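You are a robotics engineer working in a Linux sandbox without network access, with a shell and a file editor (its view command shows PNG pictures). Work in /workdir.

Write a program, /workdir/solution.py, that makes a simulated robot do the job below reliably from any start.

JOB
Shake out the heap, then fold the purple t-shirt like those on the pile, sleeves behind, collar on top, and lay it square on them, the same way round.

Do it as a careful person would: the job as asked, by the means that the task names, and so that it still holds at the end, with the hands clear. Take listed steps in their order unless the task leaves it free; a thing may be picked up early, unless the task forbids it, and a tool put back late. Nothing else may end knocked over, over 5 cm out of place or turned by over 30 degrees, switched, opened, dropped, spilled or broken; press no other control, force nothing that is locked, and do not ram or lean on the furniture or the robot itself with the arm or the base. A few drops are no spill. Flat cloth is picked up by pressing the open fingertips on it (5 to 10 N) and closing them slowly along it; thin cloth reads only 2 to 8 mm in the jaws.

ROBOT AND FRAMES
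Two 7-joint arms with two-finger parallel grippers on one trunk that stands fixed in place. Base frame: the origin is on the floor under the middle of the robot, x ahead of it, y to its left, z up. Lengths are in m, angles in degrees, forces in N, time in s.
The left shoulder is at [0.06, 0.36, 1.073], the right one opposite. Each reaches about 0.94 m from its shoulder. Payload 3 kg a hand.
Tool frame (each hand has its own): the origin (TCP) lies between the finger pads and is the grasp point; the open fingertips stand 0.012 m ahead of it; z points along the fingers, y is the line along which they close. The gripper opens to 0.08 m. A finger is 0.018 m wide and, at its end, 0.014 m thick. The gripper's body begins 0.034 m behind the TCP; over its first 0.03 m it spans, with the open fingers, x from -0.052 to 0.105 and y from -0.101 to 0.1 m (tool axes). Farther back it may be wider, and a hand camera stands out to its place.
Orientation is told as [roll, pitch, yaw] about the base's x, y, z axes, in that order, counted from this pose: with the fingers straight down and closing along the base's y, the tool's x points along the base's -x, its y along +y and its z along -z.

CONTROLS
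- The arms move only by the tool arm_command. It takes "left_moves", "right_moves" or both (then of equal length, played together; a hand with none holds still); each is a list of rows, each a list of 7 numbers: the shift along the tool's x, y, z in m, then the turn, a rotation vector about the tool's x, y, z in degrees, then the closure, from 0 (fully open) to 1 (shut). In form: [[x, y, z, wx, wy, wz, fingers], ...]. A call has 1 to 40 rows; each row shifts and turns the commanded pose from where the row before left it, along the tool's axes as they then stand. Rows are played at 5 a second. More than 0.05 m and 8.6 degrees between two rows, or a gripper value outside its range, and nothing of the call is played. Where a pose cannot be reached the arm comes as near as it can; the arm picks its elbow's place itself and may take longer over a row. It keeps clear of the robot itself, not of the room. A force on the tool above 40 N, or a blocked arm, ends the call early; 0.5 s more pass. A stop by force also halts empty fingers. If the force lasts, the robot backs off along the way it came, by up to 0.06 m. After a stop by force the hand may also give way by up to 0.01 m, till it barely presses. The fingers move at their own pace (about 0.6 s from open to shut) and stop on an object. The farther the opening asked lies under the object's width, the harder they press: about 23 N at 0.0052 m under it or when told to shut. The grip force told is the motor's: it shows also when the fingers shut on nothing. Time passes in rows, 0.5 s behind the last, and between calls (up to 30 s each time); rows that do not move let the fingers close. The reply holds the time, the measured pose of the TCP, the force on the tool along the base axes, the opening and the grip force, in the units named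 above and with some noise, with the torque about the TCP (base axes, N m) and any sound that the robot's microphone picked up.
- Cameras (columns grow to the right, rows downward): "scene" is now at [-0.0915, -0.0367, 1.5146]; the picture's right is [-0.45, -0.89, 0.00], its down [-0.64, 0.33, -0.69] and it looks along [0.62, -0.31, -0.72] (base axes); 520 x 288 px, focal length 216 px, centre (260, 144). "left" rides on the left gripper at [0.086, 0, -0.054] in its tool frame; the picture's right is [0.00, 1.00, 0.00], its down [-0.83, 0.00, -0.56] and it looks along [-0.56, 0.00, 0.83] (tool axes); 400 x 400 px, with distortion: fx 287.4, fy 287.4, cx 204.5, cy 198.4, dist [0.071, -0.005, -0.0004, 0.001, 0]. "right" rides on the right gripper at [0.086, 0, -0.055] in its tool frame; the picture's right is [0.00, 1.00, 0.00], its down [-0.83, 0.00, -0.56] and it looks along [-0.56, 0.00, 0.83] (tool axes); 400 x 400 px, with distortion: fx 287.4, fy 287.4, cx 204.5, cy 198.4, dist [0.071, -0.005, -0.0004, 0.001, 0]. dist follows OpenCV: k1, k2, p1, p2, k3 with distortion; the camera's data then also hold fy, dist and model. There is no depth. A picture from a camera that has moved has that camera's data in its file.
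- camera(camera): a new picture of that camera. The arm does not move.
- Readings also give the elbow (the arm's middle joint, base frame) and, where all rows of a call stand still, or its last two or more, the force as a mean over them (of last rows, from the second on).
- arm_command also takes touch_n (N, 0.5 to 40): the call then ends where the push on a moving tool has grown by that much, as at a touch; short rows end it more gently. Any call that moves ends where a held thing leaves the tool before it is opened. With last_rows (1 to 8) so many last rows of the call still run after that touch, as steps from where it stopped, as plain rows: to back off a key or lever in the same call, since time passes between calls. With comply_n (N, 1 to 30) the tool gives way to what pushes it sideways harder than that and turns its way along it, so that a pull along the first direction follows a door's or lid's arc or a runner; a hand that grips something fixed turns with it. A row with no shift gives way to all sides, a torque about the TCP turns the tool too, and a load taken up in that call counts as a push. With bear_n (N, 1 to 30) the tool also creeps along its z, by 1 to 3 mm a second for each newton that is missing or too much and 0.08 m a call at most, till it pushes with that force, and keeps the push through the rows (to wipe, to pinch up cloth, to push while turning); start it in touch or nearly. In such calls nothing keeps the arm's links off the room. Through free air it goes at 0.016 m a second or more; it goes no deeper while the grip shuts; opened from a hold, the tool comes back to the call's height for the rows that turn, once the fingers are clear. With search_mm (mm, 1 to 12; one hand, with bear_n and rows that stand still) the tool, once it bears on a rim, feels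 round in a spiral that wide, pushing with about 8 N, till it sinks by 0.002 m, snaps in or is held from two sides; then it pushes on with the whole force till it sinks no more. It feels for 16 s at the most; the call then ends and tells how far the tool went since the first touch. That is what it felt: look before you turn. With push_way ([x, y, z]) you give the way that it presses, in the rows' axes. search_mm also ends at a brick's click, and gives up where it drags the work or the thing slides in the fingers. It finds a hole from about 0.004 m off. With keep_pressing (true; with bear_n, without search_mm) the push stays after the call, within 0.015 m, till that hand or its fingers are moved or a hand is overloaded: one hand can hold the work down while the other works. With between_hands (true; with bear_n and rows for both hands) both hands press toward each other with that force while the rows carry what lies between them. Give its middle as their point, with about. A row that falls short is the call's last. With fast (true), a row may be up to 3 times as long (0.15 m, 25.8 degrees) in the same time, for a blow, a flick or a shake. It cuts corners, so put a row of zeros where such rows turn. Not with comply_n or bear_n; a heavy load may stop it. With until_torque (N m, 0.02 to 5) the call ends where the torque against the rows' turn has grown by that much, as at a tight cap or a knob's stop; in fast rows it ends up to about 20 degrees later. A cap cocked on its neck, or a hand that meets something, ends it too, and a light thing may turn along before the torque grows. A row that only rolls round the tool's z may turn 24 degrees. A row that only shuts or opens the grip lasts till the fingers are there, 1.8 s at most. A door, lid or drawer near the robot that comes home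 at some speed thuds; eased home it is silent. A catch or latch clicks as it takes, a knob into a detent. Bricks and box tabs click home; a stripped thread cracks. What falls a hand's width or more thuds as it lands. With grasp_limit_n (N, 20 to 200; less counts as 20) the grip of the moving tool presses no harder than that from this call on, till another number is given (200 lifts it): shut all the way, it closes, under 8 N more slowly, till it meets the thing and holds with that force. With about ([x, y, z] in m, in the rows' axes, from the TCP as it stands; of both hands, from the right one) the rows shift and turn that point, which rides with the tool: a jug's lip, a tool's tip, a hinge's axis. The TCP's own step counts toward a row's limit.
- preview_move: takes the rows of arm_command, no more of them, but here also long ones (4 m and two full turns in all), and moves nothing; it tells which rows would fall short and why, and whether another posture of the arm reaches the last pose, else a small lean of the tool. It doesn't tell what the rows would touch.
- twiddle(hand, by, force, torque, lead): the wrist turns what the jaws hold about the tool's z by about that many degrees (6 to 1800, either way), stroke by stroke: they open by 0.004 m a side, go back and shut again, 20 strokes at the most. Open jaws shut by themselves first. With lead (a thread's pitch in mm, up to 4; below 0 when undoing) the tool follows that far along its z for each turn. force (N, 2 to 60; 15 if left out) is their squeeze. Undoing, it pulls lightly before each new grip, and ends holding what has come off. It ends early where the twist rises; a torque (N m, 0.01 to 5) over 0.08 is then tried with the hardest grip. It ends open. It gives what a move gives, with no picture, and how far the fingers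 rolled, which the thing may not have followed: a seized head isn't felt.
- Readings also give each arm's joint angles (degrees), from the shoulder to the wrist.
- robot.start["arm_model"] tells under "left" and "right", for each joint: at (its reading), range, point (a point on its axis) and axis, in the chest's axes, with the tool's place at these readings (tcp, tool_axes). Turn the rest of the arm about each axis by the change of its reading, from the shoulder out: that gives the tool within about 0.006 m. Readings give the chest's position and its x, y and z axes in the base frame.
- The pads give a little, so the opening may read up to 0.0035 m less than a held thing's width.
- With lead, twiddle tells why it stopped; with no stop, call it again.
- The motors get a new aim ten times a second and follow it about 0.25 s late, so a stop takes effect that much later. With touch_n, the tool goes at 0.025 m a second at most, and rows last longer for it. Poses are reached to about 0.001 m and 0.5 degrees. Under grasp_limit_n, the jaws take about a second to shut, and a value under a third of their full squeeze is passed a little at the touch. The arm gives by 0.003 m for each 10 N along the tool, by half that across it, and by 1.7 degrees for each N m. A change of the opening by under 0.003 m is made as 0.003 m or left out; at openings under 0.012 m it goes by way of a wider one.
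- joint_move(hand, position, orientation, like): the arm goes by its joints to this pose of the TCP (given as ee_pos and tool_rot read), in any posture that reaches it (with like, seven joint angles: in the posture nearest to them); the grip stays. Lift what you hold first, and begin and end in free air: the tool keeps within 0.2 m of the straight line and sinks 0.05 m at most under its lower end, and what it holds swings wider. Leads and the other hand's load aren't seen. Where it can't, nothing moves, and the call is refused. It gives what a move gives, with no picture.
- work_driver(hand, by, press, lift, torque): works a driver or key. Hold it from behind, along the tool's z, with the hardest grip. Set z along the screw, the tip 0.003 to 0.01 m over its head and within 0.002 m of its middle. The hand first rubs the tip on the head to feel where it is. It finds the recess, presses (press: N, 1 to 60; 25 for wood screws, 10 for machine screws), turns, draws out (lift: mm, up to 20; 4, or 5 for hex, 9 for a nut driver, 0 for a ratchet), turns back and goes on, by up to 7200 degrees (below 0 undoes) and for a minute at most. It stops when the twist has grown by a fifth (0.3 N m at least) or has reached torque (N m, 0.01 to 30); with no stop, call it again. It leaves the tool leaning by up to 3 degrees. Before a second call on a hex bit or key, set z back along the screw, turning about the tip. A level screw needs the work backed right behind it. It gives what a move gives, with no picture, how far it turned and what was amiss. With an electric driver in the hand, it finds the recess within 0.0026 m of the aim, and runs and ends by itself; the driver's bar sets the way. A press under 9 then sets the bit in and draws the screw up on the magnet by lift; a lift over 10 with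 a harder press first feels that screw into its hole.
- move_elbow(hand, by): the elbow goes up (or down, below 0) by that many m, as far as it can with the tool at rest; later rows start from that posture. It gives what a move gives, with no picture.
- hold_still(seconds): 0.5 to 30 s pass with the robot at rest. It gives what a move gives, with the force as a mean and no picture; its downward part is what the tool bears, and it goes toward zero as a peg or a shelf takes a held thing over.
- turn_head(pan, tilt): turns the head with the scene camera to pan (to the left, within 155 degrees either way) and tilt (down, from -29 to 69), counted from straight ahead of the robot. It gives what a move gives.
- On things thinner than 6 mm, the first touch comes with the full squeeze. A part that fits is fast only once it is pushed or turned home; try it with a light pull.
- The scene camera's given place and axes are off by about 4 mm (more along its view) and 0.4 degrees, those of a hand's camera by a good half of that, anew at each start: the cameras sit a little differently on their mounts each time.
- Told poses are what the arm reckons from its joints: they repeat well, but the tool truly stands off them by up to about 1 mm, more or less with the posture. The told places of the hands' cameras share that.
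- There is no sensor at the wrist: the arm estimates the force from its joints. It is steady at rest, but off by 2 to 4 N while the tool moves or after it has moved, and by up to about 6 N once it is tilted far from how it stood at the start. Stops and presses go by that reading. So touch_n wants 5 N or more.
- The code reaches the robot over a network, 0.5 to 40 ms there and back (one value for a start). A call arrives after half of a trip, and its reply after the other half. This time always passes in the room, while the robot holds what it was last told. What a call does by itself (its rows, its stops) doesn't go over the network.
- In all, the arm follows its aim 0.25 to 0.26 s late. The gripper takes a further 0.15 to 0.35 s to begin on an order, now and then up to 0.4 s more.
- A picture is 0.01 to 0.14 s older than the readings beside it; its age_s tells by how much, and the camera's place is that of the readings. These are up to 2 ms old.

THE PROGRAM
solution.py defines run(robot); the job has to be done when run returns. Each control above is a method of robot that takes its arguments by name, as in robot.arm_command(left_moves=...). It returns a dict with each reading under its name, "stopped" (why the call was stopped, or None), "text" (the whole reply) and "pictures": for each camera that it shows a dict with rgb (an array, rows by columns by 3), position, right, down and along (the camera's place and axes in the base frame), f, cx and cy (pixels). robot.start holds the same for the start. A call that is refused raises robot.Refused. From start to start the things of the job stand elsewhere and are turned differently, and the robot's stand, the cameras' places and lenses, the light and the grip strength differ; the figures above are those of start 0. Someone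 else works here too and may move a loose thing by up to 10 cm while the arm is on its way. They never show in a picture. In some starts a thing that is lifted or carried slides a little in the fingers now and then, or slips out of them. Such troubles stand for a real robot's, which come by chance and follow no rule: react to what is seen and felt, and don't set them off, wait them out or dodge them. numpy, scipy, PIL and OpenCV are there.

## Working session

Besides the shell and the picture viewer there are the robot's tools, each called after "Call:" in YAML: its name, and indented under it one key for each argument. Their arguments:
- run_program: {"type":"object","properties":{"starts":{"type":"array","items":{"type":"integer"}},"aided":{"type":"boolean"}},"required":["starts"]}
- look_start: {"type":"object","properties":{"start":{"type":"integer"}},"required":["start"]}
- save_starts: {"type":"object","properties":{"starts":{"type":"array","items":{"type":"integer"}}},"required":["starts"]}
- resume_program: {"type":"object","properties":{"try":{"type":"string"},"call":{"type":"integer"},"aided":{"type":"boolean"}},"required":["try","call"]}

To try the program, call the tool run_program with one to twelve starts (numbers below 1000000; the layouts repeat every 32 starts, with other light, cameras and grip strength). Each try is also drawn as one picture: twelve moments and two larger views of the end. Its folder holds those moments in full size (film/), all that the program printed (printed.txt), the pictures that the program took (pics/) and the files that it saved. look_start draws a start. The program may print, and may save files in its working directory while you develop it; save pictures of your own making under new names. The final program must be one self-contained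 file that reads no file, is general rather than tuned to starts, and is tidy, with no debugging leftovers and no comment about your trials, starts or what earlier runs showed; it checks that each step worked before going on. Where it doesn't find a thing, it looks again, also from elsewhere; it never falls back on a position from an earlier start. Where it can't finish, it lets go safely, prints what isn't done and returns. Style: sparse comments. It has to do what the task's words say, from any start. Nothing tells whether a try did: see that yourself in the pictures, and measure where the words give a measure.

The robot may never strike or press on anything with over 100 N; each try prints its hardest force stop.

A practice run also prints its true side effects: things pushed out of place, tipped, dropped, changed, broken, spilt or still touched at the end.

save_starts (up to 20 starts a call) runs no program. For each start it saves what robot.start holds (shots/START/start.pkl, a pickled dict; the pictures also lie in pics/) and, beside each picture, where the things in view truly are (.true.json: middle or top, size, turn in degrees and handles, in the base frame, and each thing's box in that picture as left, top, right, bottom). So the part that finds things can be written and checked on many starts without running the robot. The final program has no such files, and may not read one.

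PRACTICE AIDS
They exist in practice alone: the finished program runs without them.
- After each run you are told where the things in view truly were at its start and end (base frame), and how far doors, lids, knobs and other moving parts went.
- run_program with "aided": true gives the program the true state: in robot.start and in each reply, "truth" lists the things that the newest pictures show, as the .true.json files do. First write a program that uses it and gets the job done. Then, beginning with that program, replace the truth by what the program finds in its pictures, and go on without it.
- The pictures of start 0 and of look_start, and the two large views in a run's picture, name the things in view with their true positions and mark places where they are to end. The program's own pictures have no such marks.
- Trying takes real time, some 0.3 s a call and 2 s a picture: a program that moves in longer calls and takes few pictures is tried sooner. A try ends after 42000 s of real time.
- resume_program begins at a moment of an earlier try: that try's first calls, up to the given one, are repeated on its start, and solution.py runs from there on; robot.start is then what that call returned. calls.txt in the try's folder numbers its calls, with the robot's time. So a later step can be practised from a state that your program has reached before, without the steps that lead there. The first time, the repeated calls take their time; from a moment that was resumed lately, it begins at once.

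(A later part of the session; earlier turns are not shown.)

```bash
cd /workdir && cat dev/job.py | sed -n 1,520p
```

```text
class Bench(Arms):
    """The arms at the table: looking at it, and taking hold of cloth."""

    def __init__(self, robot):
        super().__init__(robot)
        self.top = self.table = self.hem_line = self.pile = self.home = None
        self.fetched = self.topped = self.stacked = False
        self.ledge = dict.fromkeys((0, 90, 180, 270), 0.0)

    def spot(self, depth, across, height):
        return at(self.table.place([depth, across]), self.top + height)

    def lack(self, p, R):
        """How much room the hand's body lacks to the table, the pile and the bedpost beside the table's corner."""
        points = p + PALM @ R.T
        (depth, across), height = self.table.local(points).T, points[:, 2] - self.top
        post = np.linalg.norm([depth - 0.047, across + 0.06, np.maximum(height - 0.046, 0)], axis=0) - 0.032
        height -= self.over_pile(points, 0.02) * (0.034 + 0.015 * self.topped)
        return max(0.007 - post.min(), 0.012 - np.maximum(height, -depth).min(), 0)

    def over_pile(self, points, margin):
        return (abs(self.pile.local(points)) < PILE / 2 + margin).all(-1)

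    def pose(self, hand, p, heading, tilt=0.0):
        R = lean(hand, p, aim(heading, tilt))
        p = at(p, max(p[2], self.top + 0.018 + 0.036 * abs(R[2, 1])))
        while self.lack(p, R) > 0:
            p = p + UP * 0.003
        return p, R

    def rest(self, hand):
        return self.spot(0.02, 0.3 - 0.38 * SIDE[hand], 0.3), aim(-50 * SIDE[hand]), 0.0

    def pair(self, depth, across, height, span, tilt=25):
        return {h: self.pose(h, self.spot(depth, across - SIDE[h] * span / 2, height), self.table.heading - 60 * SIDE[h], tilt)
                for h in HANDS}

    def view(self, *hands, height=0.004):
        """The table as these hands' cameras show it, each place taken from the nearest that sees it."""
        sheets = [from_above(self.look(h), self.top + height) for h in hands]
        sheet = sheets[0]
        places = sheet.place(np.moveaxis(np.indices(sheet.seen.shape), 0, -1))
        far = [np.linalg.norm(places - self.pos(h), axis=-1) + 9 * ~s.seen for h, s in zip(hands, sheets)]
        sheet.rgb = np.choose(np.argmin(far, 0)[..., None], [s.rgb for s in sheets])
        sheet.seen = (np.min(far, 0) < 9) & (self.table.local(places)[..., 0] < 0.57)
        snap(sheet)  #D
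        return sheet

    def overview(self, left=0.14, right=0.58, height=0.004, swing=0):
        apart = {h: (self.pos(h) + [0, 0.09 * SIDE[h], 0.06],) for h in HANDS if self.span() < 0.33}
        self.path(apart, {h: (self.spot(0.1, across, 0.45), aim(self.table.heading, -8), 0.0) for h, across in zip(HANDS, (left, right))})
        self.unwind("left")
        self.unwind("right", swing)
        return self.view(*HANDS, height=height)

    def search(self, hand, find, poses, name):
        for pose in poses:
            if np.linalg.norm(self.pos(hand) - pose[0]) > 0.01:
                self.move(**{hand: (*pose, 0.0)})
                self.unwind(hand)
            pic = self.look(hand)
            found = find(pic)
            if found:
                return found, pic
        raise Trouble(f"the {name} is not in view")

    def survey(self):
        """Finds the table's corner, its height by touch, and the pile."""
        lefts = [([x, y, 1.2], aim(0, -15)) for x, y in ((0.45, 0.04), (0.5, 0.14), (0.42, -0.04))]
        rights = [([x, y, z], aim(0, -15)) for x, y, z in ((0.58, -0.64, 1.2), (0.62, -0.8, 1.3), (0.62, -0.5, 1.3))]
        self.move(left=lefts[0], right=rights[0])
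        self.table, pic = self.search("left", lambda pic: find_table(pic, 0.745), lefts, "table")
        self.move(left=(at(self.table.place([0.08, 0.1]), 0.79), aim(0)))
        self.path(dict(left=(self.pos("left") - UP * 0.06,), speed=0.012, ease=0), touch_n=5)
        self.top = self.pos("left")[2] - TIP - 0.0007 + 0.0003 * self.force("left")[2]
        self.move(left=(self.pos("left") + UP * 0.12,))
        self.table = find_table(pic, self.top) or self.table
        self.hem_line = max(0.035, self.table.local([0.7, 0.12])[1])
        self.pile = self.home = self.search("right", lambda pic: find_pile(pic, self.top + 0.036, 0), rights, "pile")[0]
        self.note(self.robot.turn_head(pan=-12, tilt=28))
        dbg("survey", self.top, self.table, self.home)  #D

    def stance(self, hand, p, heading, freedom=30, tilt=0):
        """The rotation for a pinch at p: closing across heading as nearly as reach allows, both fingertips level."""
        def cost(option):
            flip, turn, slant = option
            R = aim(heading + flip + turn, slant)
            return (2000 * (max(stretch(hand, p, R) - REACH, 0) + self.lack(p, R)) + abs(turn) / 3 + abs(slant - tilt) / 4
                    + flip / 12 + 3 * max(abs(wrist_turn(hand, p, heading + flip + turn)) - 138, 0))

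        flip, turn, slant = min(((f, t, s) for f in (0, 180) for t in range(-freedom, freedom + 1, 15)
                                 for s in range(-36, 19, 6)), key=cost)
        return aim(heading + flip + turn, slant)

    def pinch(self, goals, opening=0.055, thickness=0.004):
        """Presses the open fingertips down and closes them along the cloth; goals gives each hand its stance."""
        closure = 1 - opening / 0.08
        turned = {h: self.stance(h, at(point, self.top + TIP + max(thickness - 0.01, 0)), *rest) for h, (point, *rest) in goals.items()}
        low = {h: at(goals[h][0], self.top + thickness + 0.009 * abs(R[2, 0])) - TIP * R[:, 2] for h, R in turned.items()}
        span = np.linalg.norm(low["left"] - low["right"]) if len(low) == 2 else 1
        mark([g[0] for g in goals.values()])  #D
        if span < 0.215:
            raise Trouble("the cloth is too narrow for both hands")
        self.path({h: (low[h] + [0, 0.09 * SIDE[h], 0.16], R, closure) for h, R in turned.items() if span < 0.33},
                  {h: (low[h] + UP * 0.066, R, closure) for h, R in turned.items()} | {"speed": 0.2 if span < 0.33 else 0.4},
                  {h: (low[h] + UP * 0.002,) for h in goals} | {"speed": 0.12})
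        self.gather(goals, closure, thickness, 6)
        empty = [h for h in goals if not self.holds(h)]
        if empty:
            dbg("TROUBLE second pinch", empty)  #D
            self.path({h: (low[h] + UP * 0.015,) for h in empty}, {h: (low[h] + UP * 0.02, None, closure) for h in empty},
                      {"rows": 3}, {h: (low[h],) for h in empty} | {"speed": 0.05})
            self.gather(empty, closure, thickness + 0.012, 9)
        self.check(*goals)

    def gather(self, hands, closure, thickness, force):
        try:
            self.grip(hands, [*[closure] * round(1 + 250 * thickness), *np.arange(closure, 0.85, 0.09), 1, 1, 1], bear_n=force)
        except Trouble:
            self.path({h: (self.pos(h) + UP * 0.003,) for h in hands})
        if min(self.state[h + "_grip_force"] for h in hands) < 5:
            self.path({h: (self.pos(h) + UP * 0.008,) for h in hands} | {"rows": 4, "ease": 0})

    def holds(self, hand):
        return 0.001 <= self.width(hand) < 0.03 and self.closure[hand] == 1

    def check(self, *hands):
        for hand in hands:
            if not self.holds(hand):
                raise Trouble(f"the {hand} hand holds nothing")

    def release(self, *hands, rise=0.08):
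        self.path({h: (self.pos(h) + UP * 0.002, None, 0.5) for h in hands},
                  {h: (self.pos(h) + UP * 0.01,) for h in hands} | {"rows": 3, "ease": 0},
                  {h: (self.pos(h) + UP * (rise if self.pos(h)[2] < self.top + 0.3 else 0.01),) for h in hands} | {"speed": 0.2})

    def hoist(self, hand, depth, across):
        """The legs that lift the shirt clear of the table with one hand."""
        top = self.spot(depth, across, 0.85)
        return [{h: (at(self.pos(h), max(self.pos(h)[2], self.top + 0.13)),) for h in HANDS} | {"ease": 0.2},
                {hand: self.pose(hand, top, azimuth(hand, top), 40), OTHER[hand]: self.rest(OTHER[hand])}]

    def set_down(self, hand):
        low = self.spot(0.22, 0.3, 0.13)
        self.path(*self.hoist(hand, 0.17, 0.24), {hand: self.pose(hand, low, azimuth(hand, low), 10), "speed": 0.25})
        self.release(hand)


class PileWork(Bench):
    """The pile lies out of the left hand's reach, so it is slid to where it is needed and back."""

    def above(self, place):
        """Poses from which the right hand's camera looks down on a place, the nearest first."""
        heading, distance = azimuth("right", place), np.linalg.norm(place - SHOULDER["right"][:2])
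        for height in (0.38, 0.5, 0.62):
            back = max(0.15 * height, distance - 0.85 + 0.45 * height)
            yield at(place - back * way(heading), self.top + height), aim(heading, bearing([height, back + 0.07]) - 34)

    def see_pile(self, near):
        level = self.top + 0.036 + 0.012 * self.topped
        dbg("expect", near)  #D
        self.pile = self.search("right", lambda pic: find_pile(pic, level, near.heading, self.topped), self.above(near.origin), "pile")[0]

    def push(self, side, length, bend):
        """Pushes the pile along an arc with the open fingers and sees where it went."""
        course = [pushed(self.pile.origin, self.pile.heading, side, run, bend)
                  for run in np.linspace(0, length, int(length * (1 + abs(bend) / 500) / 0.022) + 2)]
        flip = any(abs(wrist_turn("right", push_point(*pose, side, bend, 0), pose[1] + side)) > 148 for pose in course)
        tilt, low = 7 if self.topped or flip or side == 0 else 0, 0.0045

        def leg(pose, gap, height, **pace):
            tips = at(push_point(*pose, side, bend, gap + self.ledge[side]), self.top + height)
            R = lean("right", tips + UP * TIP, aim(pose[1] + side + 180 * flip, -tilt if flip else tilt), REACH + 0.008)
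            return {"right": (tips - TIP * R[:, 2] + UP * 0.054 * abs(R[2, 1]), R, 0.0)} | pace

        # The pads rise as they push, so that their friction does not jam the pile on the table.
        legs = [leg(course[0], 0.035, 0.11), leg(course[0], 0.035, 0.048, speed=0.15), leg(course[0], 0.035, low, speed=0.045, ease=0)]
        for i in range(0, len(course) - 1, 6):
            stroke = course[i:i + 7]
            legs += [leg(pose, 0, low + 0.0012 * j, speed=0.14 if j else 0.07, ease=0) for j, pose in enumerate(stroke)]
            legs += [leg(stroke[-1], 0.015, low + 0.0012 * len(stroke)), leg(stroke[-1], 0.015, low, rows=2)]
        try:
            self.path(*legs[:-1], leg(course[-1], 0.03, 0.02), leg(course[-1], 0.035, 0.13))
        except Trouble:
            back = self.pos("right") - at(0.015 * way(course[len(course) // 2][1] + side), 0)
            self.path({"right": (back,)}, {"right": (back + UP * 0.12,)})
            return self.see_pile(Frame(*course[len(course) // 2]))
        middle, heading = course[-1]
        self.see_pile(Frame(middle, heading))
        if abs(self.pile.heading - heading) < 4:
            self.ledge[side] += np.clip((self.pile.origin - middle) @ way(heading + side), -0.008, 0.03)

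    def drag(self, goal):
        """Draws the pile's middle toward goal with the fingertips pressed on its top."""
        step = at(goal - self.pile.origin, 0)
        p = at(self.pile.origin + 0.05 * way(self.table.heading + 90), self.top + 0.04 + TIP)
        R = self.stance("right", p, azimuth("right", p))
        self.path({"right": (p + UP * 0.06, R, 0.0)}, {"right": (p + UP * 0.01,), "speed": 0.1})
        self.path({"right": (p - UP * 0.01,), "speed": 0.012, "ease": 0}, touch_n=5)
        with contextlib.suppress(Trouble):
            self.path({"rows": 3}, {"right": (self.pos("right") + step,), "speed": 0.06}, bear_n=14)
        self.move(right=(self.pos("right") + UP * 0.06,))
        self.see_pile(Frame(goal, self.pile.heading))

    def slide_pile(self, goal, near, fence=0.0):
        """Pushes the pile to goal; a long last push ends short, to be finished after a look."""
        for _ in range(9):
            miss = pile_miss(self.pile.origin, self.pile.heading, goal)
            plan = plan_pushes(self.pile, goal, self.table, fence) if miss > near else []
            dbg("plan", miss, plan)  #D
            if not plan:
                break
            side, length, bend = plan[0]
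            self.push(side, length - 0.03 * (len(plan) == 1 and length > 0.08), bend)
        return pile_miss(self.pile.origin, self.pile.heading, goal)

    def park_pile(self):
        """Makes room for the length of the shirt."""
        for _ in range(3):
            corners = self.pile.place(PILE / 2 * [[1, -1], [-1, -1]])
            lack = self.hem_line + 0.755 - self.table.local(corners)[:, 1].min()
            if lack < 0.02:
                return
            turn = np.clip(min(self.table.heading, 0) - self.pile.heading, -100 * lack, 100 * lack)
            length = lack - 0.002 * abs(turn)
            self.push(270, length, turn / length)

    def fetch_pile(self, goal, fence):
        """Draws the pile near, turns it by pushing its near end, and pushes it the rest of the way."""
        left = self.pile
        self.see_pile(left)
        if np.linalg.norm(self.pile.origin - left.origin) > 0.035:
            self.home = Frame(self.home.origin + self.pile.origin - left.origin, self.home.heading)
        self.fetched = True
        for _ in range(9):
            turn = goal.heading - self.pile.heading
            staging = self.table.place([0.125, self.table.local(goal.origin)[1] + 0.05 + 0.003 * max(turn, 0)])
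            if np.linalg.norm(self.pile.origin - staging) > 0.07:
                self.drag(staging)
            elif turn > 12:
                self.push(0, turn / BEND[1], BEND[1])
            elif self.slide_pile(goal, 0.007, fence) < 0.015:
                return
            else:
                self.drag(staging)
        raise Trouble("the pile would not come within reach of both hands")

    def return_pile(self):
        """Pushes the pile home; from beyond its place it has to be drawn."""
        self.see_pile(self.pile)
        if self.home.local(self.pile.origin).max() > 0.03 and not self.topped:
            self.drag(self.home.place([-0.01, -0.01]))
        if self.slide_pile(self.home, 0.014) > 0.035:
            raise Trouble("the pile is not back in its place")
        self.fetched = False


class Opening(PileWork):
    """From the heap to a hold by one hem corner and the shoulder above it."""

    def pick_up(self, hand):
        """Takes the heap by its top, or a shirt that lies flatter by a corner."""
        sheet = self.overview()
        mask = ndimage.binary_fill_holes(cloth(sheet))
        middle = sheet.place(np.unravel_index(np.argmax(ndimage.distance_transform_edt(mask)), mask.shape))[:2]
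        aside = {OTHER[hand]: self.rest(OTHER[hand])}
        if mask.sum() * CELL ** 2 < 0.08 and not self.over_pile(middle, 0.07):
            self.path(aside | {hand: self.pose(hand, at(middle, self.top + 0.16), 0) + (0.0,)},
                      {hand: self.pose(hand, at(middle, self.top + 0.042), 0), "speed": 0.2})
< truncated lines 272-273 >
...          if self.holds(hand):
                return
            sheet = self.overview()

        def merit(p, inward, sharp):
            depth, across = self.table.local(p).T
            handy = (np.linalg.norm(p - SHOULDER[hand][:2], axis=1) < 0.78) & (depth > 0.02) & (across > 0.1)
            return np.linalg.norm(p - middle, axis=1) + 0.04 * sharp + 2 * handy - self.over_pile(p, 0.06)

        tip, inward = best_corner(sheet, merit)
        raised = self.over_pile(tip, 0.06)
        self.path(aside)
        self.pinch({hand: (tip + (0.07 if raised else 0.03) * inward, bearing(inward))}, 0.07, 0.06 if raised else 0.008)

    def shake(self):
        """Lifts the shirt in the right hand, shakes it and tells how far it hangs down."""
        legs = self.hoist("right", 0.15, 0.27)
        top = legs[-1]["right"][0]
        self.path(*legs, *[dict(right=(top - UP * dip,), speed=0.6, ease=0) for dip in (0.11, 0, 0.11, 0)], dict(rows=2))
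        self.check("right")
        sheet = upright(self.look("scene"), top + [0, 0.1, 0], top - [0, 0.1, 0])
        length = min(top[2] - sheet.points(cloth(sheet))[:, 2].min(), 0.83)
        dbg("length", length)  #D
        return length

    def take_tail(self, hand, length):
        """Trails the lowest end of the hanging shirt on the table and pinches that."""
        toward = self.table.heading - 90
        start = self.table.place([0.15, 0.11 if hand == "left" else 0.16])
        end = start + min(length, 0.4) * way(toward)
        watch = {hand: (at(start + 0.05 * way(toward), self.top + 0.27), aim(toward if hand == "left" else 0, -8), 0.0)}
        trail = dict(right=self.pose("right", at(end, self.top + max(length - 0.19, 0.15)), azimuth("right", end), 20), speed=0.25)
        self.path(dict(right=self.pose("right", at(start, self.top + length + 0.05), azimuth("right", start), 30), speed=0.3),
                  watch | trail)
        if hand == "right":
            self.path(dict(right=(at(end, self.top + 0.2), aim(0))), dict(right=(at(end, self.top + 0.21), None, 0.0), rows=4), watch)
        self.unwind(hand, slack=60)
        tip, inward = best_corner(self.view(hand), lambda p, inward, sharp: 0.04 * sharp - p @ way(toward))
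        self.pinch({hand: (tip + 0.02 * inward, toward + np.clip(wrap(bearing(inward) - toward), -45, 45), 45)})

    def spread(self, span, widest):
        """Holds the shirt up, shakes it and draws it taut."""
        low = min(self.pos(h)[2] for h in HANDS)
        jolts = [self.pair(0.1, 0.32, height, span) | {"speed": 0.6, "ease": 0} for height in (0.64, 0.74)]
        self.path({h: (self.pos(h) + UP * 0.12,) for h in HANDS if self.pos(h)[2] < low + 0.05} | {"speed": 0.22, "ease": 0.4},
                  self.pair(0.1, 0.32, 0.74, span), *jolts, {"rows": 2})
        self.raise_elbows()
        while True:
            self.check(*HANDS)
            mask = cloth(upright(self.look("scene"), self.pos("left"), self.pos("right")))
            sag = np.argmax(mask[:, 265:285].any(1)) * CELL
            pull = (self.force("left") - self.force("right"))[:2] @ self.table.axes[1] / 2
            dbg("spread", span, sag, pull)  #D
            if sag < 0.014 or pull > 3.0 or span > widest - 0.005:
                return Hang(mask, span)
            span = min(span + np.clip(0.7 * sag, 0.015, 0.04), widest)
            self.path(self.pair(0.1, 0.32, 0.74, span) | {"speed": 0.15, "rows": 3})

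    def watch(self, hand, goal, alone=False):
        """Lets go with this hand, or with both if it is to work alone, and looks at a place with its camera."""
        self.release(*(HANDS if alone else [hand]), rise=0.04)
        heading = np.clip(azimuth(hand, goal), -35, 35)
        aside = {OTHER[hand]: self.rest(OTHER[hand])} if alone else {}
        self.path(aside | {hand: self.pose(hand, at(goal - 0.05 * way(heading), self.top + 0.3), heading, -12) + (0.0,)})
        self.unwind(hand, slack=60)
        return self.view(hand)

    def take_corner(self, hang, hand, sideways, alone=False):
        """Trails the shirt onto the table and moves one hand over to a corner that hangs free."""
        span, (along, depth) = hang.span, hang.corner(sideways)
        expected = unit([1, -sideways]) @ self.table.axes
        across = np.clip(0.3 - 0.08 * SIDE[hand] - along, max(span / 2 - 0.08, 0.2), span / 2 + 0.1)
        self.path(self.pair(-0.03, max(across, 0.28), hang.corner()[1] + 0.1, span),
                  self.pair(-0.03, max(across, 0.28), max(depth - 0.03, 0.17), span) | {"speed": 0.25},
                  self.pair(0.33, across, max(depth - 0.2, 0.15), span, 10) | {"speed": 0.25})
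        goal = self.table.place([max(0.06, 0.43 - depth), across + along])
        tip, inward = best_corner(self.watch(hand, goal, alone), lambda p, inward, sharp:
                                  0.06 * sharp + 0.06 * inward @ expected - np.linalg.norm(p - goal, axis=1) / 2 - 0.4 * p[:, 0])
        point = tip + 0.02 * inward
        point += self.table.axes[0] * max(0.015 - self.table.local(point)[0], 0)
        self.pinch({hand: (point, np.clip(bearing(inward), -45, 45), 45)})
        if alone:
            return self.hang_by_tails()
        span = np.hypot(depth, along - SIDE[hand] * span / 2) - 0.025
        return self.spread(span - 0.01, min(span + 0.08, 0.8))

    def take_shoulder(self, hang):
        """Lays the shirt toward the robot, so that its far layer is on top, and takes the shoulder of that layer."""
        span, depth, across = hang.span, hang.corner()[1], hang.span / 2 - 0.04
        self.path(self.pair(0.33, across, depth + 0.05, span) | {"speed": 0.3},
                  self.pair(0.0, across, 0.17, span, 0) | {"speed": 0.22})
        sheet = self.watch("right", self.table.place([0.28, 0.42]))
        cuff = best_corner(sheet, lambda p, inward, sharp: self.table.local(p) @ [1, 0.15] + 0.02 * sharp)
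        shoulder = best_corner(sheet, lambda p, inward, sharp:
                               0.1 * self.table.local(p)[:, 1] - abs(np.linalg.norm(p - cuff[0], axis=1) - 0.22))
        found = np.linalg.norm(shoulder[0] - cuff[0]) > 0.17 and shoulder[0][1] < cuff[0][1]
        tip, inward = shoulder if found else cuff
        self.pinch({"right": (tip + 0.02 * inward, 115, 15)}, opening=0.05)
        return self.spread(0.58, 0.67) if found else self.spread(0.5, 0.8)

    def hang_by_tails(self):
        """Shakes the shirt and takes its lowest end until it hangs at full length; the left hand takes the last one."""
        length = self.shake()
        for _ in range(3):
            if length > 0.62:
                break
            self.take_tail("right", length)
            length = self.shake()
        self.take_tail("left", length)
        return self.spread(min(self.span() + 0.04, 0.75), 0.8)

    def open_out(self):
        if not self.holds("right"):
            self.park_pile()
            self.pick_up("right")
        hang = self.hang_by_tails()
        for _ in range(8):
            hold = hang.hold()
            dbg("hold", hold)  #D
            if hold == "hem and shoulder":
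                return
            if hold == "hem and far cuff":
                hang = self.take_shoulder(hang)
            elif hold in NEXT_CORNER:
                hang = self.take_corner(hang, *NEXT_CORNER[hold])
            else:
                # Hung from a cuff, the shirt's lowest end is the far corner of its hem.
                hang = self.take_corner(hang, "right", hang.sleeve_side(), alone=True)
        raise Trouble("the shirt did not open out")


class Flattening(Opening):
    """From the hold by hem and shoulder to a strip as wide as the pile."""

    def lay_out(self, hem):
        """Draws the shirt over the table's front edge until it lies flat; the left hand holds it hem from its middle."""
        depth = next(d for d in np.arange(0.37, 0.2, -0.005)
                     if np.linalg.norm(self.table.place([d, self.hem_line]) - SHOULDER["left"][:2]) < 0.845)
        shirt = Frame(self.table.place([depth - FOLD, self.hem_line + 0.005]), self.table.heading + 5)
        held = {"left": (hem, 0.015), "right": (FOLD, 0.01 + np.sqrt(self.span() ** 2 - (hem - FOLD) ** 2))}

        def leg(back, height, farthest, **pace):
            return {h: self.pose(h, at(shirt.place([min(u - back, farthest), v]), self.top + height), shirt.heading - 75 * SIDE[h])
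                    for h, (u, v) in held.items()} | pace

        self.path(leg(0, 0.58, -0.28, speed=0.3), leg(0, 0.24, -0.28, speed=0.3),
                  leg(0.07, 0.14, FOLD + 0.015, speed=0.2, ease=0.3), leg(0, 0.025, FOLD, speed=0.15))
        self.check(*HANDS)
        self.release(*HANDS)
        return Frame(shirt.place([0.02, 0]), shirt.heading)

    def inspect(self, guess):
        """Looks at the laid shirt: its frame, its inner points in that, whether the print shows, and how far it is off flat."""
        sheet = self.overview()
        shirt, misses = fit_pattern(sheet, ndimage.binary_fill_holes(cloth(sheet)), guess, RIM[(RIM[:, 0] < 0.1) & (RIM[:, 0] > -0.28)])
        inner = shirt.local(inside(sheet, INSET))
        printed = (abs(shirt.local(sheet.points(sheet.seen & ~purple(sheet.rgb))) - [-0.02, 0.43]) < [0.1, 0.11]).all(1).sum()
        dbg("flat", guess, shirt, np.percentile(abs(misses), [50, 90, 100]), far_edge(inner), printed)  #D
        mark(shirt.place(RIM), 1)  #D
        return shirt, inner, printed > 60, np.percentile(abs(misses), 85)

    def turn_over(self, shirt, inner):
        """Lifts the shirt by the near fold line and lays it on its other face, which folds that side in."""
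        line = inner[abs(inner @ [1, 0.02] + 0.113) < 0.002]
        if len(line) == 0 or np.ptp(line[:, 1]) < 0.5:
            raise Trouble("the shirt lies crumpled")
        hem, shoulder = line[np.argmin(line[:, 1])], line[np.argmax(line[:, 1])]
        self.pinch({"left": (shirt.place(hem + [0, 0.003]), shirt.heading - 90, 0),
                    "right": (shirt.place(shoulder - [0, 0.004]), shirt.heading + 90, 0, -6)}, opening=0.045)
        if self.width("left") < 0.0026:
            # With only one layer held, the hem would fall open.
            self.release("left", rise=0.03)
            self.pinch({"left": (shirt.place(hem + [0, 0.018]), shirt.heading - 90, 0)})
        self.spread(self.span() - 0.005, 0.66)
        return self.lay_out(0.115)

    def fold_side(self, shirt, inner):
        """Draws the shirt nearer by its near side and folds that in, with its sleeve."""
        # The strip narrows toward the hem, so that the hem stays hidden under the chest.
        slope, offset = np.polyfit(STATIONS, far_edge(inner) - 0.226 - 0.07 * STATIONS, 1)
        crease = Frame(shirt.place([offset, 0]), shirt.heading + bearing([1, slope]))
        inner = inner[(self.table.local(shirt.place(inner)) > [0.03, 0.02]).all(1) & (inner[:, 0] > -0.31)]
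        corners = {h: shirt.place(inner[np.argmin((inner - corner) @ unit(inward) + 0.3 * np.linalg.norm(inner - corner, axis=1))])
                   for h, corner, inward in (("left", HEM * [-1, 1], [1, 1]), ("right", CUFF * [-1, 1], [1, -0.2]))}
        held = {h: crease.local(corners[h]) for h in HANDS}
        dbg("side", held, crease)  #D
        tilts = {"left": -24, "right": 0}
        self.pinch({h: (corners[h], crease.heading - 80 * SIDE[h], 0, tilts[h]) for h in HANDS}, opening=0.04)
        crease = Frame(self.table.place([0.04, self.hem_line + 0.04]), self.table.heading - 2)

        def leg(outward, upward, height, short=0.0, **pace):
            roll = Rot.from_rotvec([0, 15, 0], degrees=True).as_matrix()
            return {h: (at(crease.place([outward * u - short, v]), self.top + height + upward * abs(u)),
                        roll @ aim(crease.heading - 80 * SIDE[h], tilts[h])) for h, (u, v) in held.items()} | pace

        self.path({h: (self.pos(h) + UP * 0.02,) for h in HANDS} | {"speed": 0.1}, leg(1, 0, 0.035, -0.01, speed=0.12),
                  leg(0.6, 0.6, 0.02, speed=0.2, ease=0.2), leg(0, 0.88, 0.005, 0.01, speed=0.2, ease=0),
                  leg(-0.6, 0.5, 0.015, 0.025, speed=0.15, ease=0), leg(-1, 0, 0.03, 0.03, speed=0.12, ease=0.3))
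        self.check(*HANDS)
        self.release(*HANDS)

    def make_strip(self):
        """Ends with the shirt face down, both sides and sleeves folded onto its back."""
        self.open_out()
        shirt, inner, printed, error = self.inspect(self.lay_out(HEM[0] - 0.015))
        for _ in range(4):
            shirt, inner, printed, error = self.inspect(self.turn_over(shirt, inner))
            if not printed and error < 0.027 and abs(far_edge(inner) - 0.124 - 0.042 * STATIONS).max() < 0.022:
                return self.fold_side(shirt, inner)
            if error > 0.033:
                break
        raise Trouble("the shirt would not lie flat")


class Job(Flattening):
    """From the strip to a packet that is rolled over onto the pile."""

    def measure(self, sheet, expected, tolerance):
        """Checks the size of the folded shirt and gives the frame on its middle line."""
        box, size = fit_box(sheet.outline(cloth(sheet)), self.table.heading)
        dbg("box", box, size)  #D
        if (abs(size - expected) > tolerance).any():
            raise Trouble("a fold came out the wrong size")
        points = box.local(inside(sheet, 0))
        left, right = (points[abs(points[:, 1] - v) < 0.012].mean(0) for v in (0.04 - size[1] / 2, size[1] / 2 - 0.065))
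        return Frame(box.place((left + right) / 2), box.heading + bearing((right - left)[::-1]))

    def take_end(self, sheet, box, end, thickness, outward=0.0, limit=1.0):
        """Pinches the near and the far corner of the left end (-1) or the right one (1); gives their frame and places in it."""
        inner = box.local(inside(sheet, 0.0135))
        corners = np.array([inner[np.argmax(inner @ [-SIDE[h], end] - (inner[:, 1] > limit))] for h in HANDS])
        corners[:, 0] += max(0.111 - np.ptp(corners[:, 0]) / 2, outward) * np.array([-1, 1])
        self.pinch({h: (box.place(corner), box.heading + 6 - 64 * SIDE[h], 0, 15 - 3 * SIDE[h])
                    for h, corner in zip(HANDS, corners)}, 0.04 + outward, thickness)
        dbg("corners", box, corners)  #D
        middle = [0, corners[:, 1].mean()]
        return Frame(box.place(middle), box.heading), corners - middle

    def lift(self):
        return {h: (self.pos(h) + UP * 0.03,) for h in HANDS} | {"speed": 0.1, "ease": 0.2}

    def abreast(self, frame, held, along, height, tilt=26, **pace):
        """Both hands across the strip, the left one at its near edge."""
        poses = {h: self.pose(h, at(frame.place(place + [0, along]), self.top + height), frame.heading + 5 - 65 * SIDE[h], tilt)
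                 for h, place in zip(HANDS, held)}
        return {h: (p - TIP * at(R[:, 2], 0), R) for h, (p, R) in poses.items()} | {"speed": 0.16, "ease": 0.2} | pace

    def glance(self, frame, back=0.1):
```

```bash
cd /workdir && sed -n 268,276p dev/job.py; echo ......; sed -n 520,669p dev/job.py
```

```text
        aside = {OTHER[hand]: self.rest(OTHER[hand])}
        if mask.sum() * CELL ** 2 < 0.08 and not self.over_pile(middle, 0.07):
            self.path(aside | {hand: self.pose(hand, at(middle, self.top + 0.16), 0) + (0.0,)},
                      {hand: self.pose(hand, at(middle, self.top + 0.042), 0), "speed": 0.2})
            self.grip([hand], [0.4, 1, 1, 1, 1, 1])
            if self.holds(hand):
                return
            sheet = self.overview()

......
    def glance(self, frame, back=0.1):
        """As the head's camera sees it: how far along frame the collar lies, and the two edges so far back from it."""
        sheet = from_above(self.look("scene"), self.top + 0.006)
        snap(sheet)  #D
        across, along = frame.local(sheet.points(cloth(sheet))).T
        collar = along[abs(across) < 0.11].max(initial=-1)
        band = across[abs(along - collar + back) < 0.03]
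        return collar, np.percentile(band, [2, 98]) if len(band) else np.zeros(2)

    def fold_across(self):
        """Draws the strip to the left by its hem and lays the hem on the shoulders."""
        sheet = self.overview(0.14, self.hem_line + 0.55, 0.008, 35)
        strip = self.measure(sheet, STRIP, 0.04)
        before = self.glance(strip, 0.2)[1]
        hem, held = self.take_end(sheet, strip, -1, 0.006, 0.005)
        # The fingers have only the side flaps, so the hem is taut with the hands a little farther apart.
        apart = np.array([[-0.01, 0], [0.01, 0]])
        self.path(self.lift(), self.abreast(hem, held + apart, -0.015, 0.14), self.abreast(hem, held + apart, -0.1, 0.335, 32, ease=0.5))
        self.check(*HANDS)
        collar, edges = self.glance(hem)
        dbg("drawn", collar, before, edges)  #D
        collar, drift = np.clip(collar, 0.32, 0.44), 0.6 * np.mean(edges - before) * (np.ptp(edges - before) < 0.035)
        self.path(*[self.abreast(hem, held * [1, mirror] + wide * apart + [drift, 0], collar - back, height, 24)
                    for back, height, mirror, wide in ((0.39, 0.275, 0, 1), (0.26, 0.18, -0.5, 1), (0.13, 0.095, -1, 1), (0.022, 0.04, -1, 0.4))])
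        self.check(*HANDS)
        self.release(*HANDS)

    def double_back(self):
        """Begins to roll the packet over: draws it left by its fold and lays that on the collar."""
        sheet = self.overview(0.12, 0.5, 0.012, 35)
        fold, held = self.take_end(sheet, self.measure(sheet, [0.28, 0.33], 0.04), -1, 0.011)
        along = max(fold.local([self.table.place([0.16, -0.06]), [0.73, 0.19]])[:, 1])
        self.path(self.lift(), self.abreast(fold, held, -0.04, 0.11), self.abreast(fold, held, along, 0.195, 30, ease=0.5))
        self.check(*HANDS)
        collar = self.glance(fold)[0]
        dbg("drawn", collar - along)  #D
        collar = np.clip(collar, along + 0.16, along + 0.29)
        self.path(self.abreast(fold, held * [1, 0], collar - 0.14, 0.145), self.abreast(fold, held * [1, -1], collar - 0.03, 0.045, 22))
        self.check(*HANDS)
        self.release(*HANDS)

    def see_doubled(self):
        """The doubled packet, the frame in the middle of its right edge, and where in that the print ends."""
        sheet = self.overview(0.1, 0.48, 0.025, 35)
        foot = find_print(sheet, self.table.heading)
        middle = foot.local(self.measure(sheet, [0.28, 0.19], 0.05).origin)[0]
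        along = foot.local(sheet.outline(cloth(sheet)))[:, 1].max()
        return sheet, Frame(foot.place([middle, along]), foot.heading), -along

    def stack(self):
        """Brings the pile's collar up to the packet's and rolls the packet onto it."""
        edge = self.see_doubled()[1]
        for skew in range(11):
            berth = Frame(edge.place([-0.004, 0.008]), edge.heading - skew)
            if np.linalg.norm(berth.place([-0.125, 0.355]) - SHOULDER["left"][:2]) < 0.865:
                break
        goal = Frame(berth.place([0, COLLAR]), berth.heading + 90)
        dbg("berth", edge, skew, goal)  #D
        self.move(left=self.rest("left"))
        self.fetch_pile(goal, self.table.local(edge.origin)[1] - 0.012)
        sheet, edge, foot = self.see_doubled()
        start, held = self.take_end(sheet, edge, 1, 0.018, limit=foot + 0.028)
        # The hands end where the cloth between them belongs once the collar lies on the pile's.
        length = 0.326 + edge.local(start.origin)[1] - foot
        berth = Frame(self.pile.place([COLLAR, 0.004]), self.pile.heading - 90)
        dbg("roll", foot, length, held)  #D
        self.topped = True

        def leg(share, along, height, tilt, **pace):
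            frame = Frame(start.origin + share * (berth.origin - start.origin), start.heading + share * (berth.heading - start.heading))
            return self.abreast(frame, held, along, height, tilt, **pace)

        self.path(self.lift(), leg(0, 0.03, 0.11, 20), leg(0.6, 0.19, 0.145, 26), leg(1, 0.3, 0.115, 22), leg(1, length, 0.075, 18, ease=0.6))
        self.check(*HANDS)
        self.release(*HANDS)
        self.stacked = True

    def judge(self):
        """Checks the shirt's edges against those of the pile."""
        self.path({h: (self.pos(h) + [0, 0.09 * SIDE[h], 0.06],) for h in HANDS}, {"left": self.rest("left")},
                  {"right": (*next(self.above(self.pile.origin)), 0.0)})
        sheet = self.view("right", height=0.05)
        outline = Frame(self.pile.place([0.004, 0.004]), self.pile.heading - 90).local(sheet.outline(cloth(sheet)))
        beyond = np.c_[-outline, outline] - np.tile(PACKET / 2, 2)
        edges = np.array([np.percentile([-1, *beyond[beyond.argmax(1) == side, side]], 70) for side in range(4)])
        jut = (beyond.max(0) - np.maximum(edges, 0)).max()
        skew = find_print(sheet, self.pile.heading).heading - self.pile.heading
        dbg("judge", edges, beyond.max(0), skew)  #D
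        if max(*abs(edges), *abs(edges[:2] + edges[2:])) > 0.023 or jut > 0.015 or abs(skew) > 8:
            raise Trouble("the shirt does not lie neatly on the pile")

    def clear_table(self):
        """Leaves the shirt on the table or in the right hand alone, and a fetched pile back in its place."""
        self.stacked = False
        for hand in HANDS:
            if self.closure[hand] > 0.1 and not self.holds(hand):
                self.release(hand)
        if self.fetched:
            self.release("right")
            if not self.holds("left"):
                self.pick_up("left")
            self.path(*self.hoist("left", 0.15, -0.04))
            self.topped = False
            self.return_pile()
        if self.holds("left"):
            self.release("left") if self.holds("right") else self.set_down("left")

    def fold(self):
        self.clear_table()
        self.make_strip()
        self.fold_across()
        self.double_back()
        self.stack()
        self.judge()

    def tidy(self):
        """Puts the pile back and ends with the hands empty and clear."""
        if not self.stacked:
            self.clear_table()
        if self.holds("right"):
            self.set_down("right")
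        self.move(left=self.rest("left"))
        self.return_pile()
        self.move(right=(self.spot(0, 0.42, 0.35), aim(0), 0.0))

    def persist(self, step, tries, until=np.inf):
        """Begins a step anew after a trouble, and tells whether it was done."""
        for _ in range(tries):
            try:
                step()
                return True
            except (Trouble, self.robot.Refused) as trouble:
                print(f"{step.__name__}: {trouble}")
                dbg("TROUBLE", trouble)  #D
            if self.state["time"] > until:
                break
        return False


def run(robot):
    job = Job(robot)
    if not job.persist(job.survey, 2):
        print("Not done: the table or the pile was not found, so the shirt is not folded.")
        return
    if not job.persist(job.fold, 15, PATIENCE):
        print("Not done: the shirt does not lie neatly folded on the pile.")
    if not job.persist(job.tidy, 3):
        print("Not done: the pile is not back in its place.")
        with contextlib.suppress(Trouble, robot.Refused):
            job.release(*HANDS)
```

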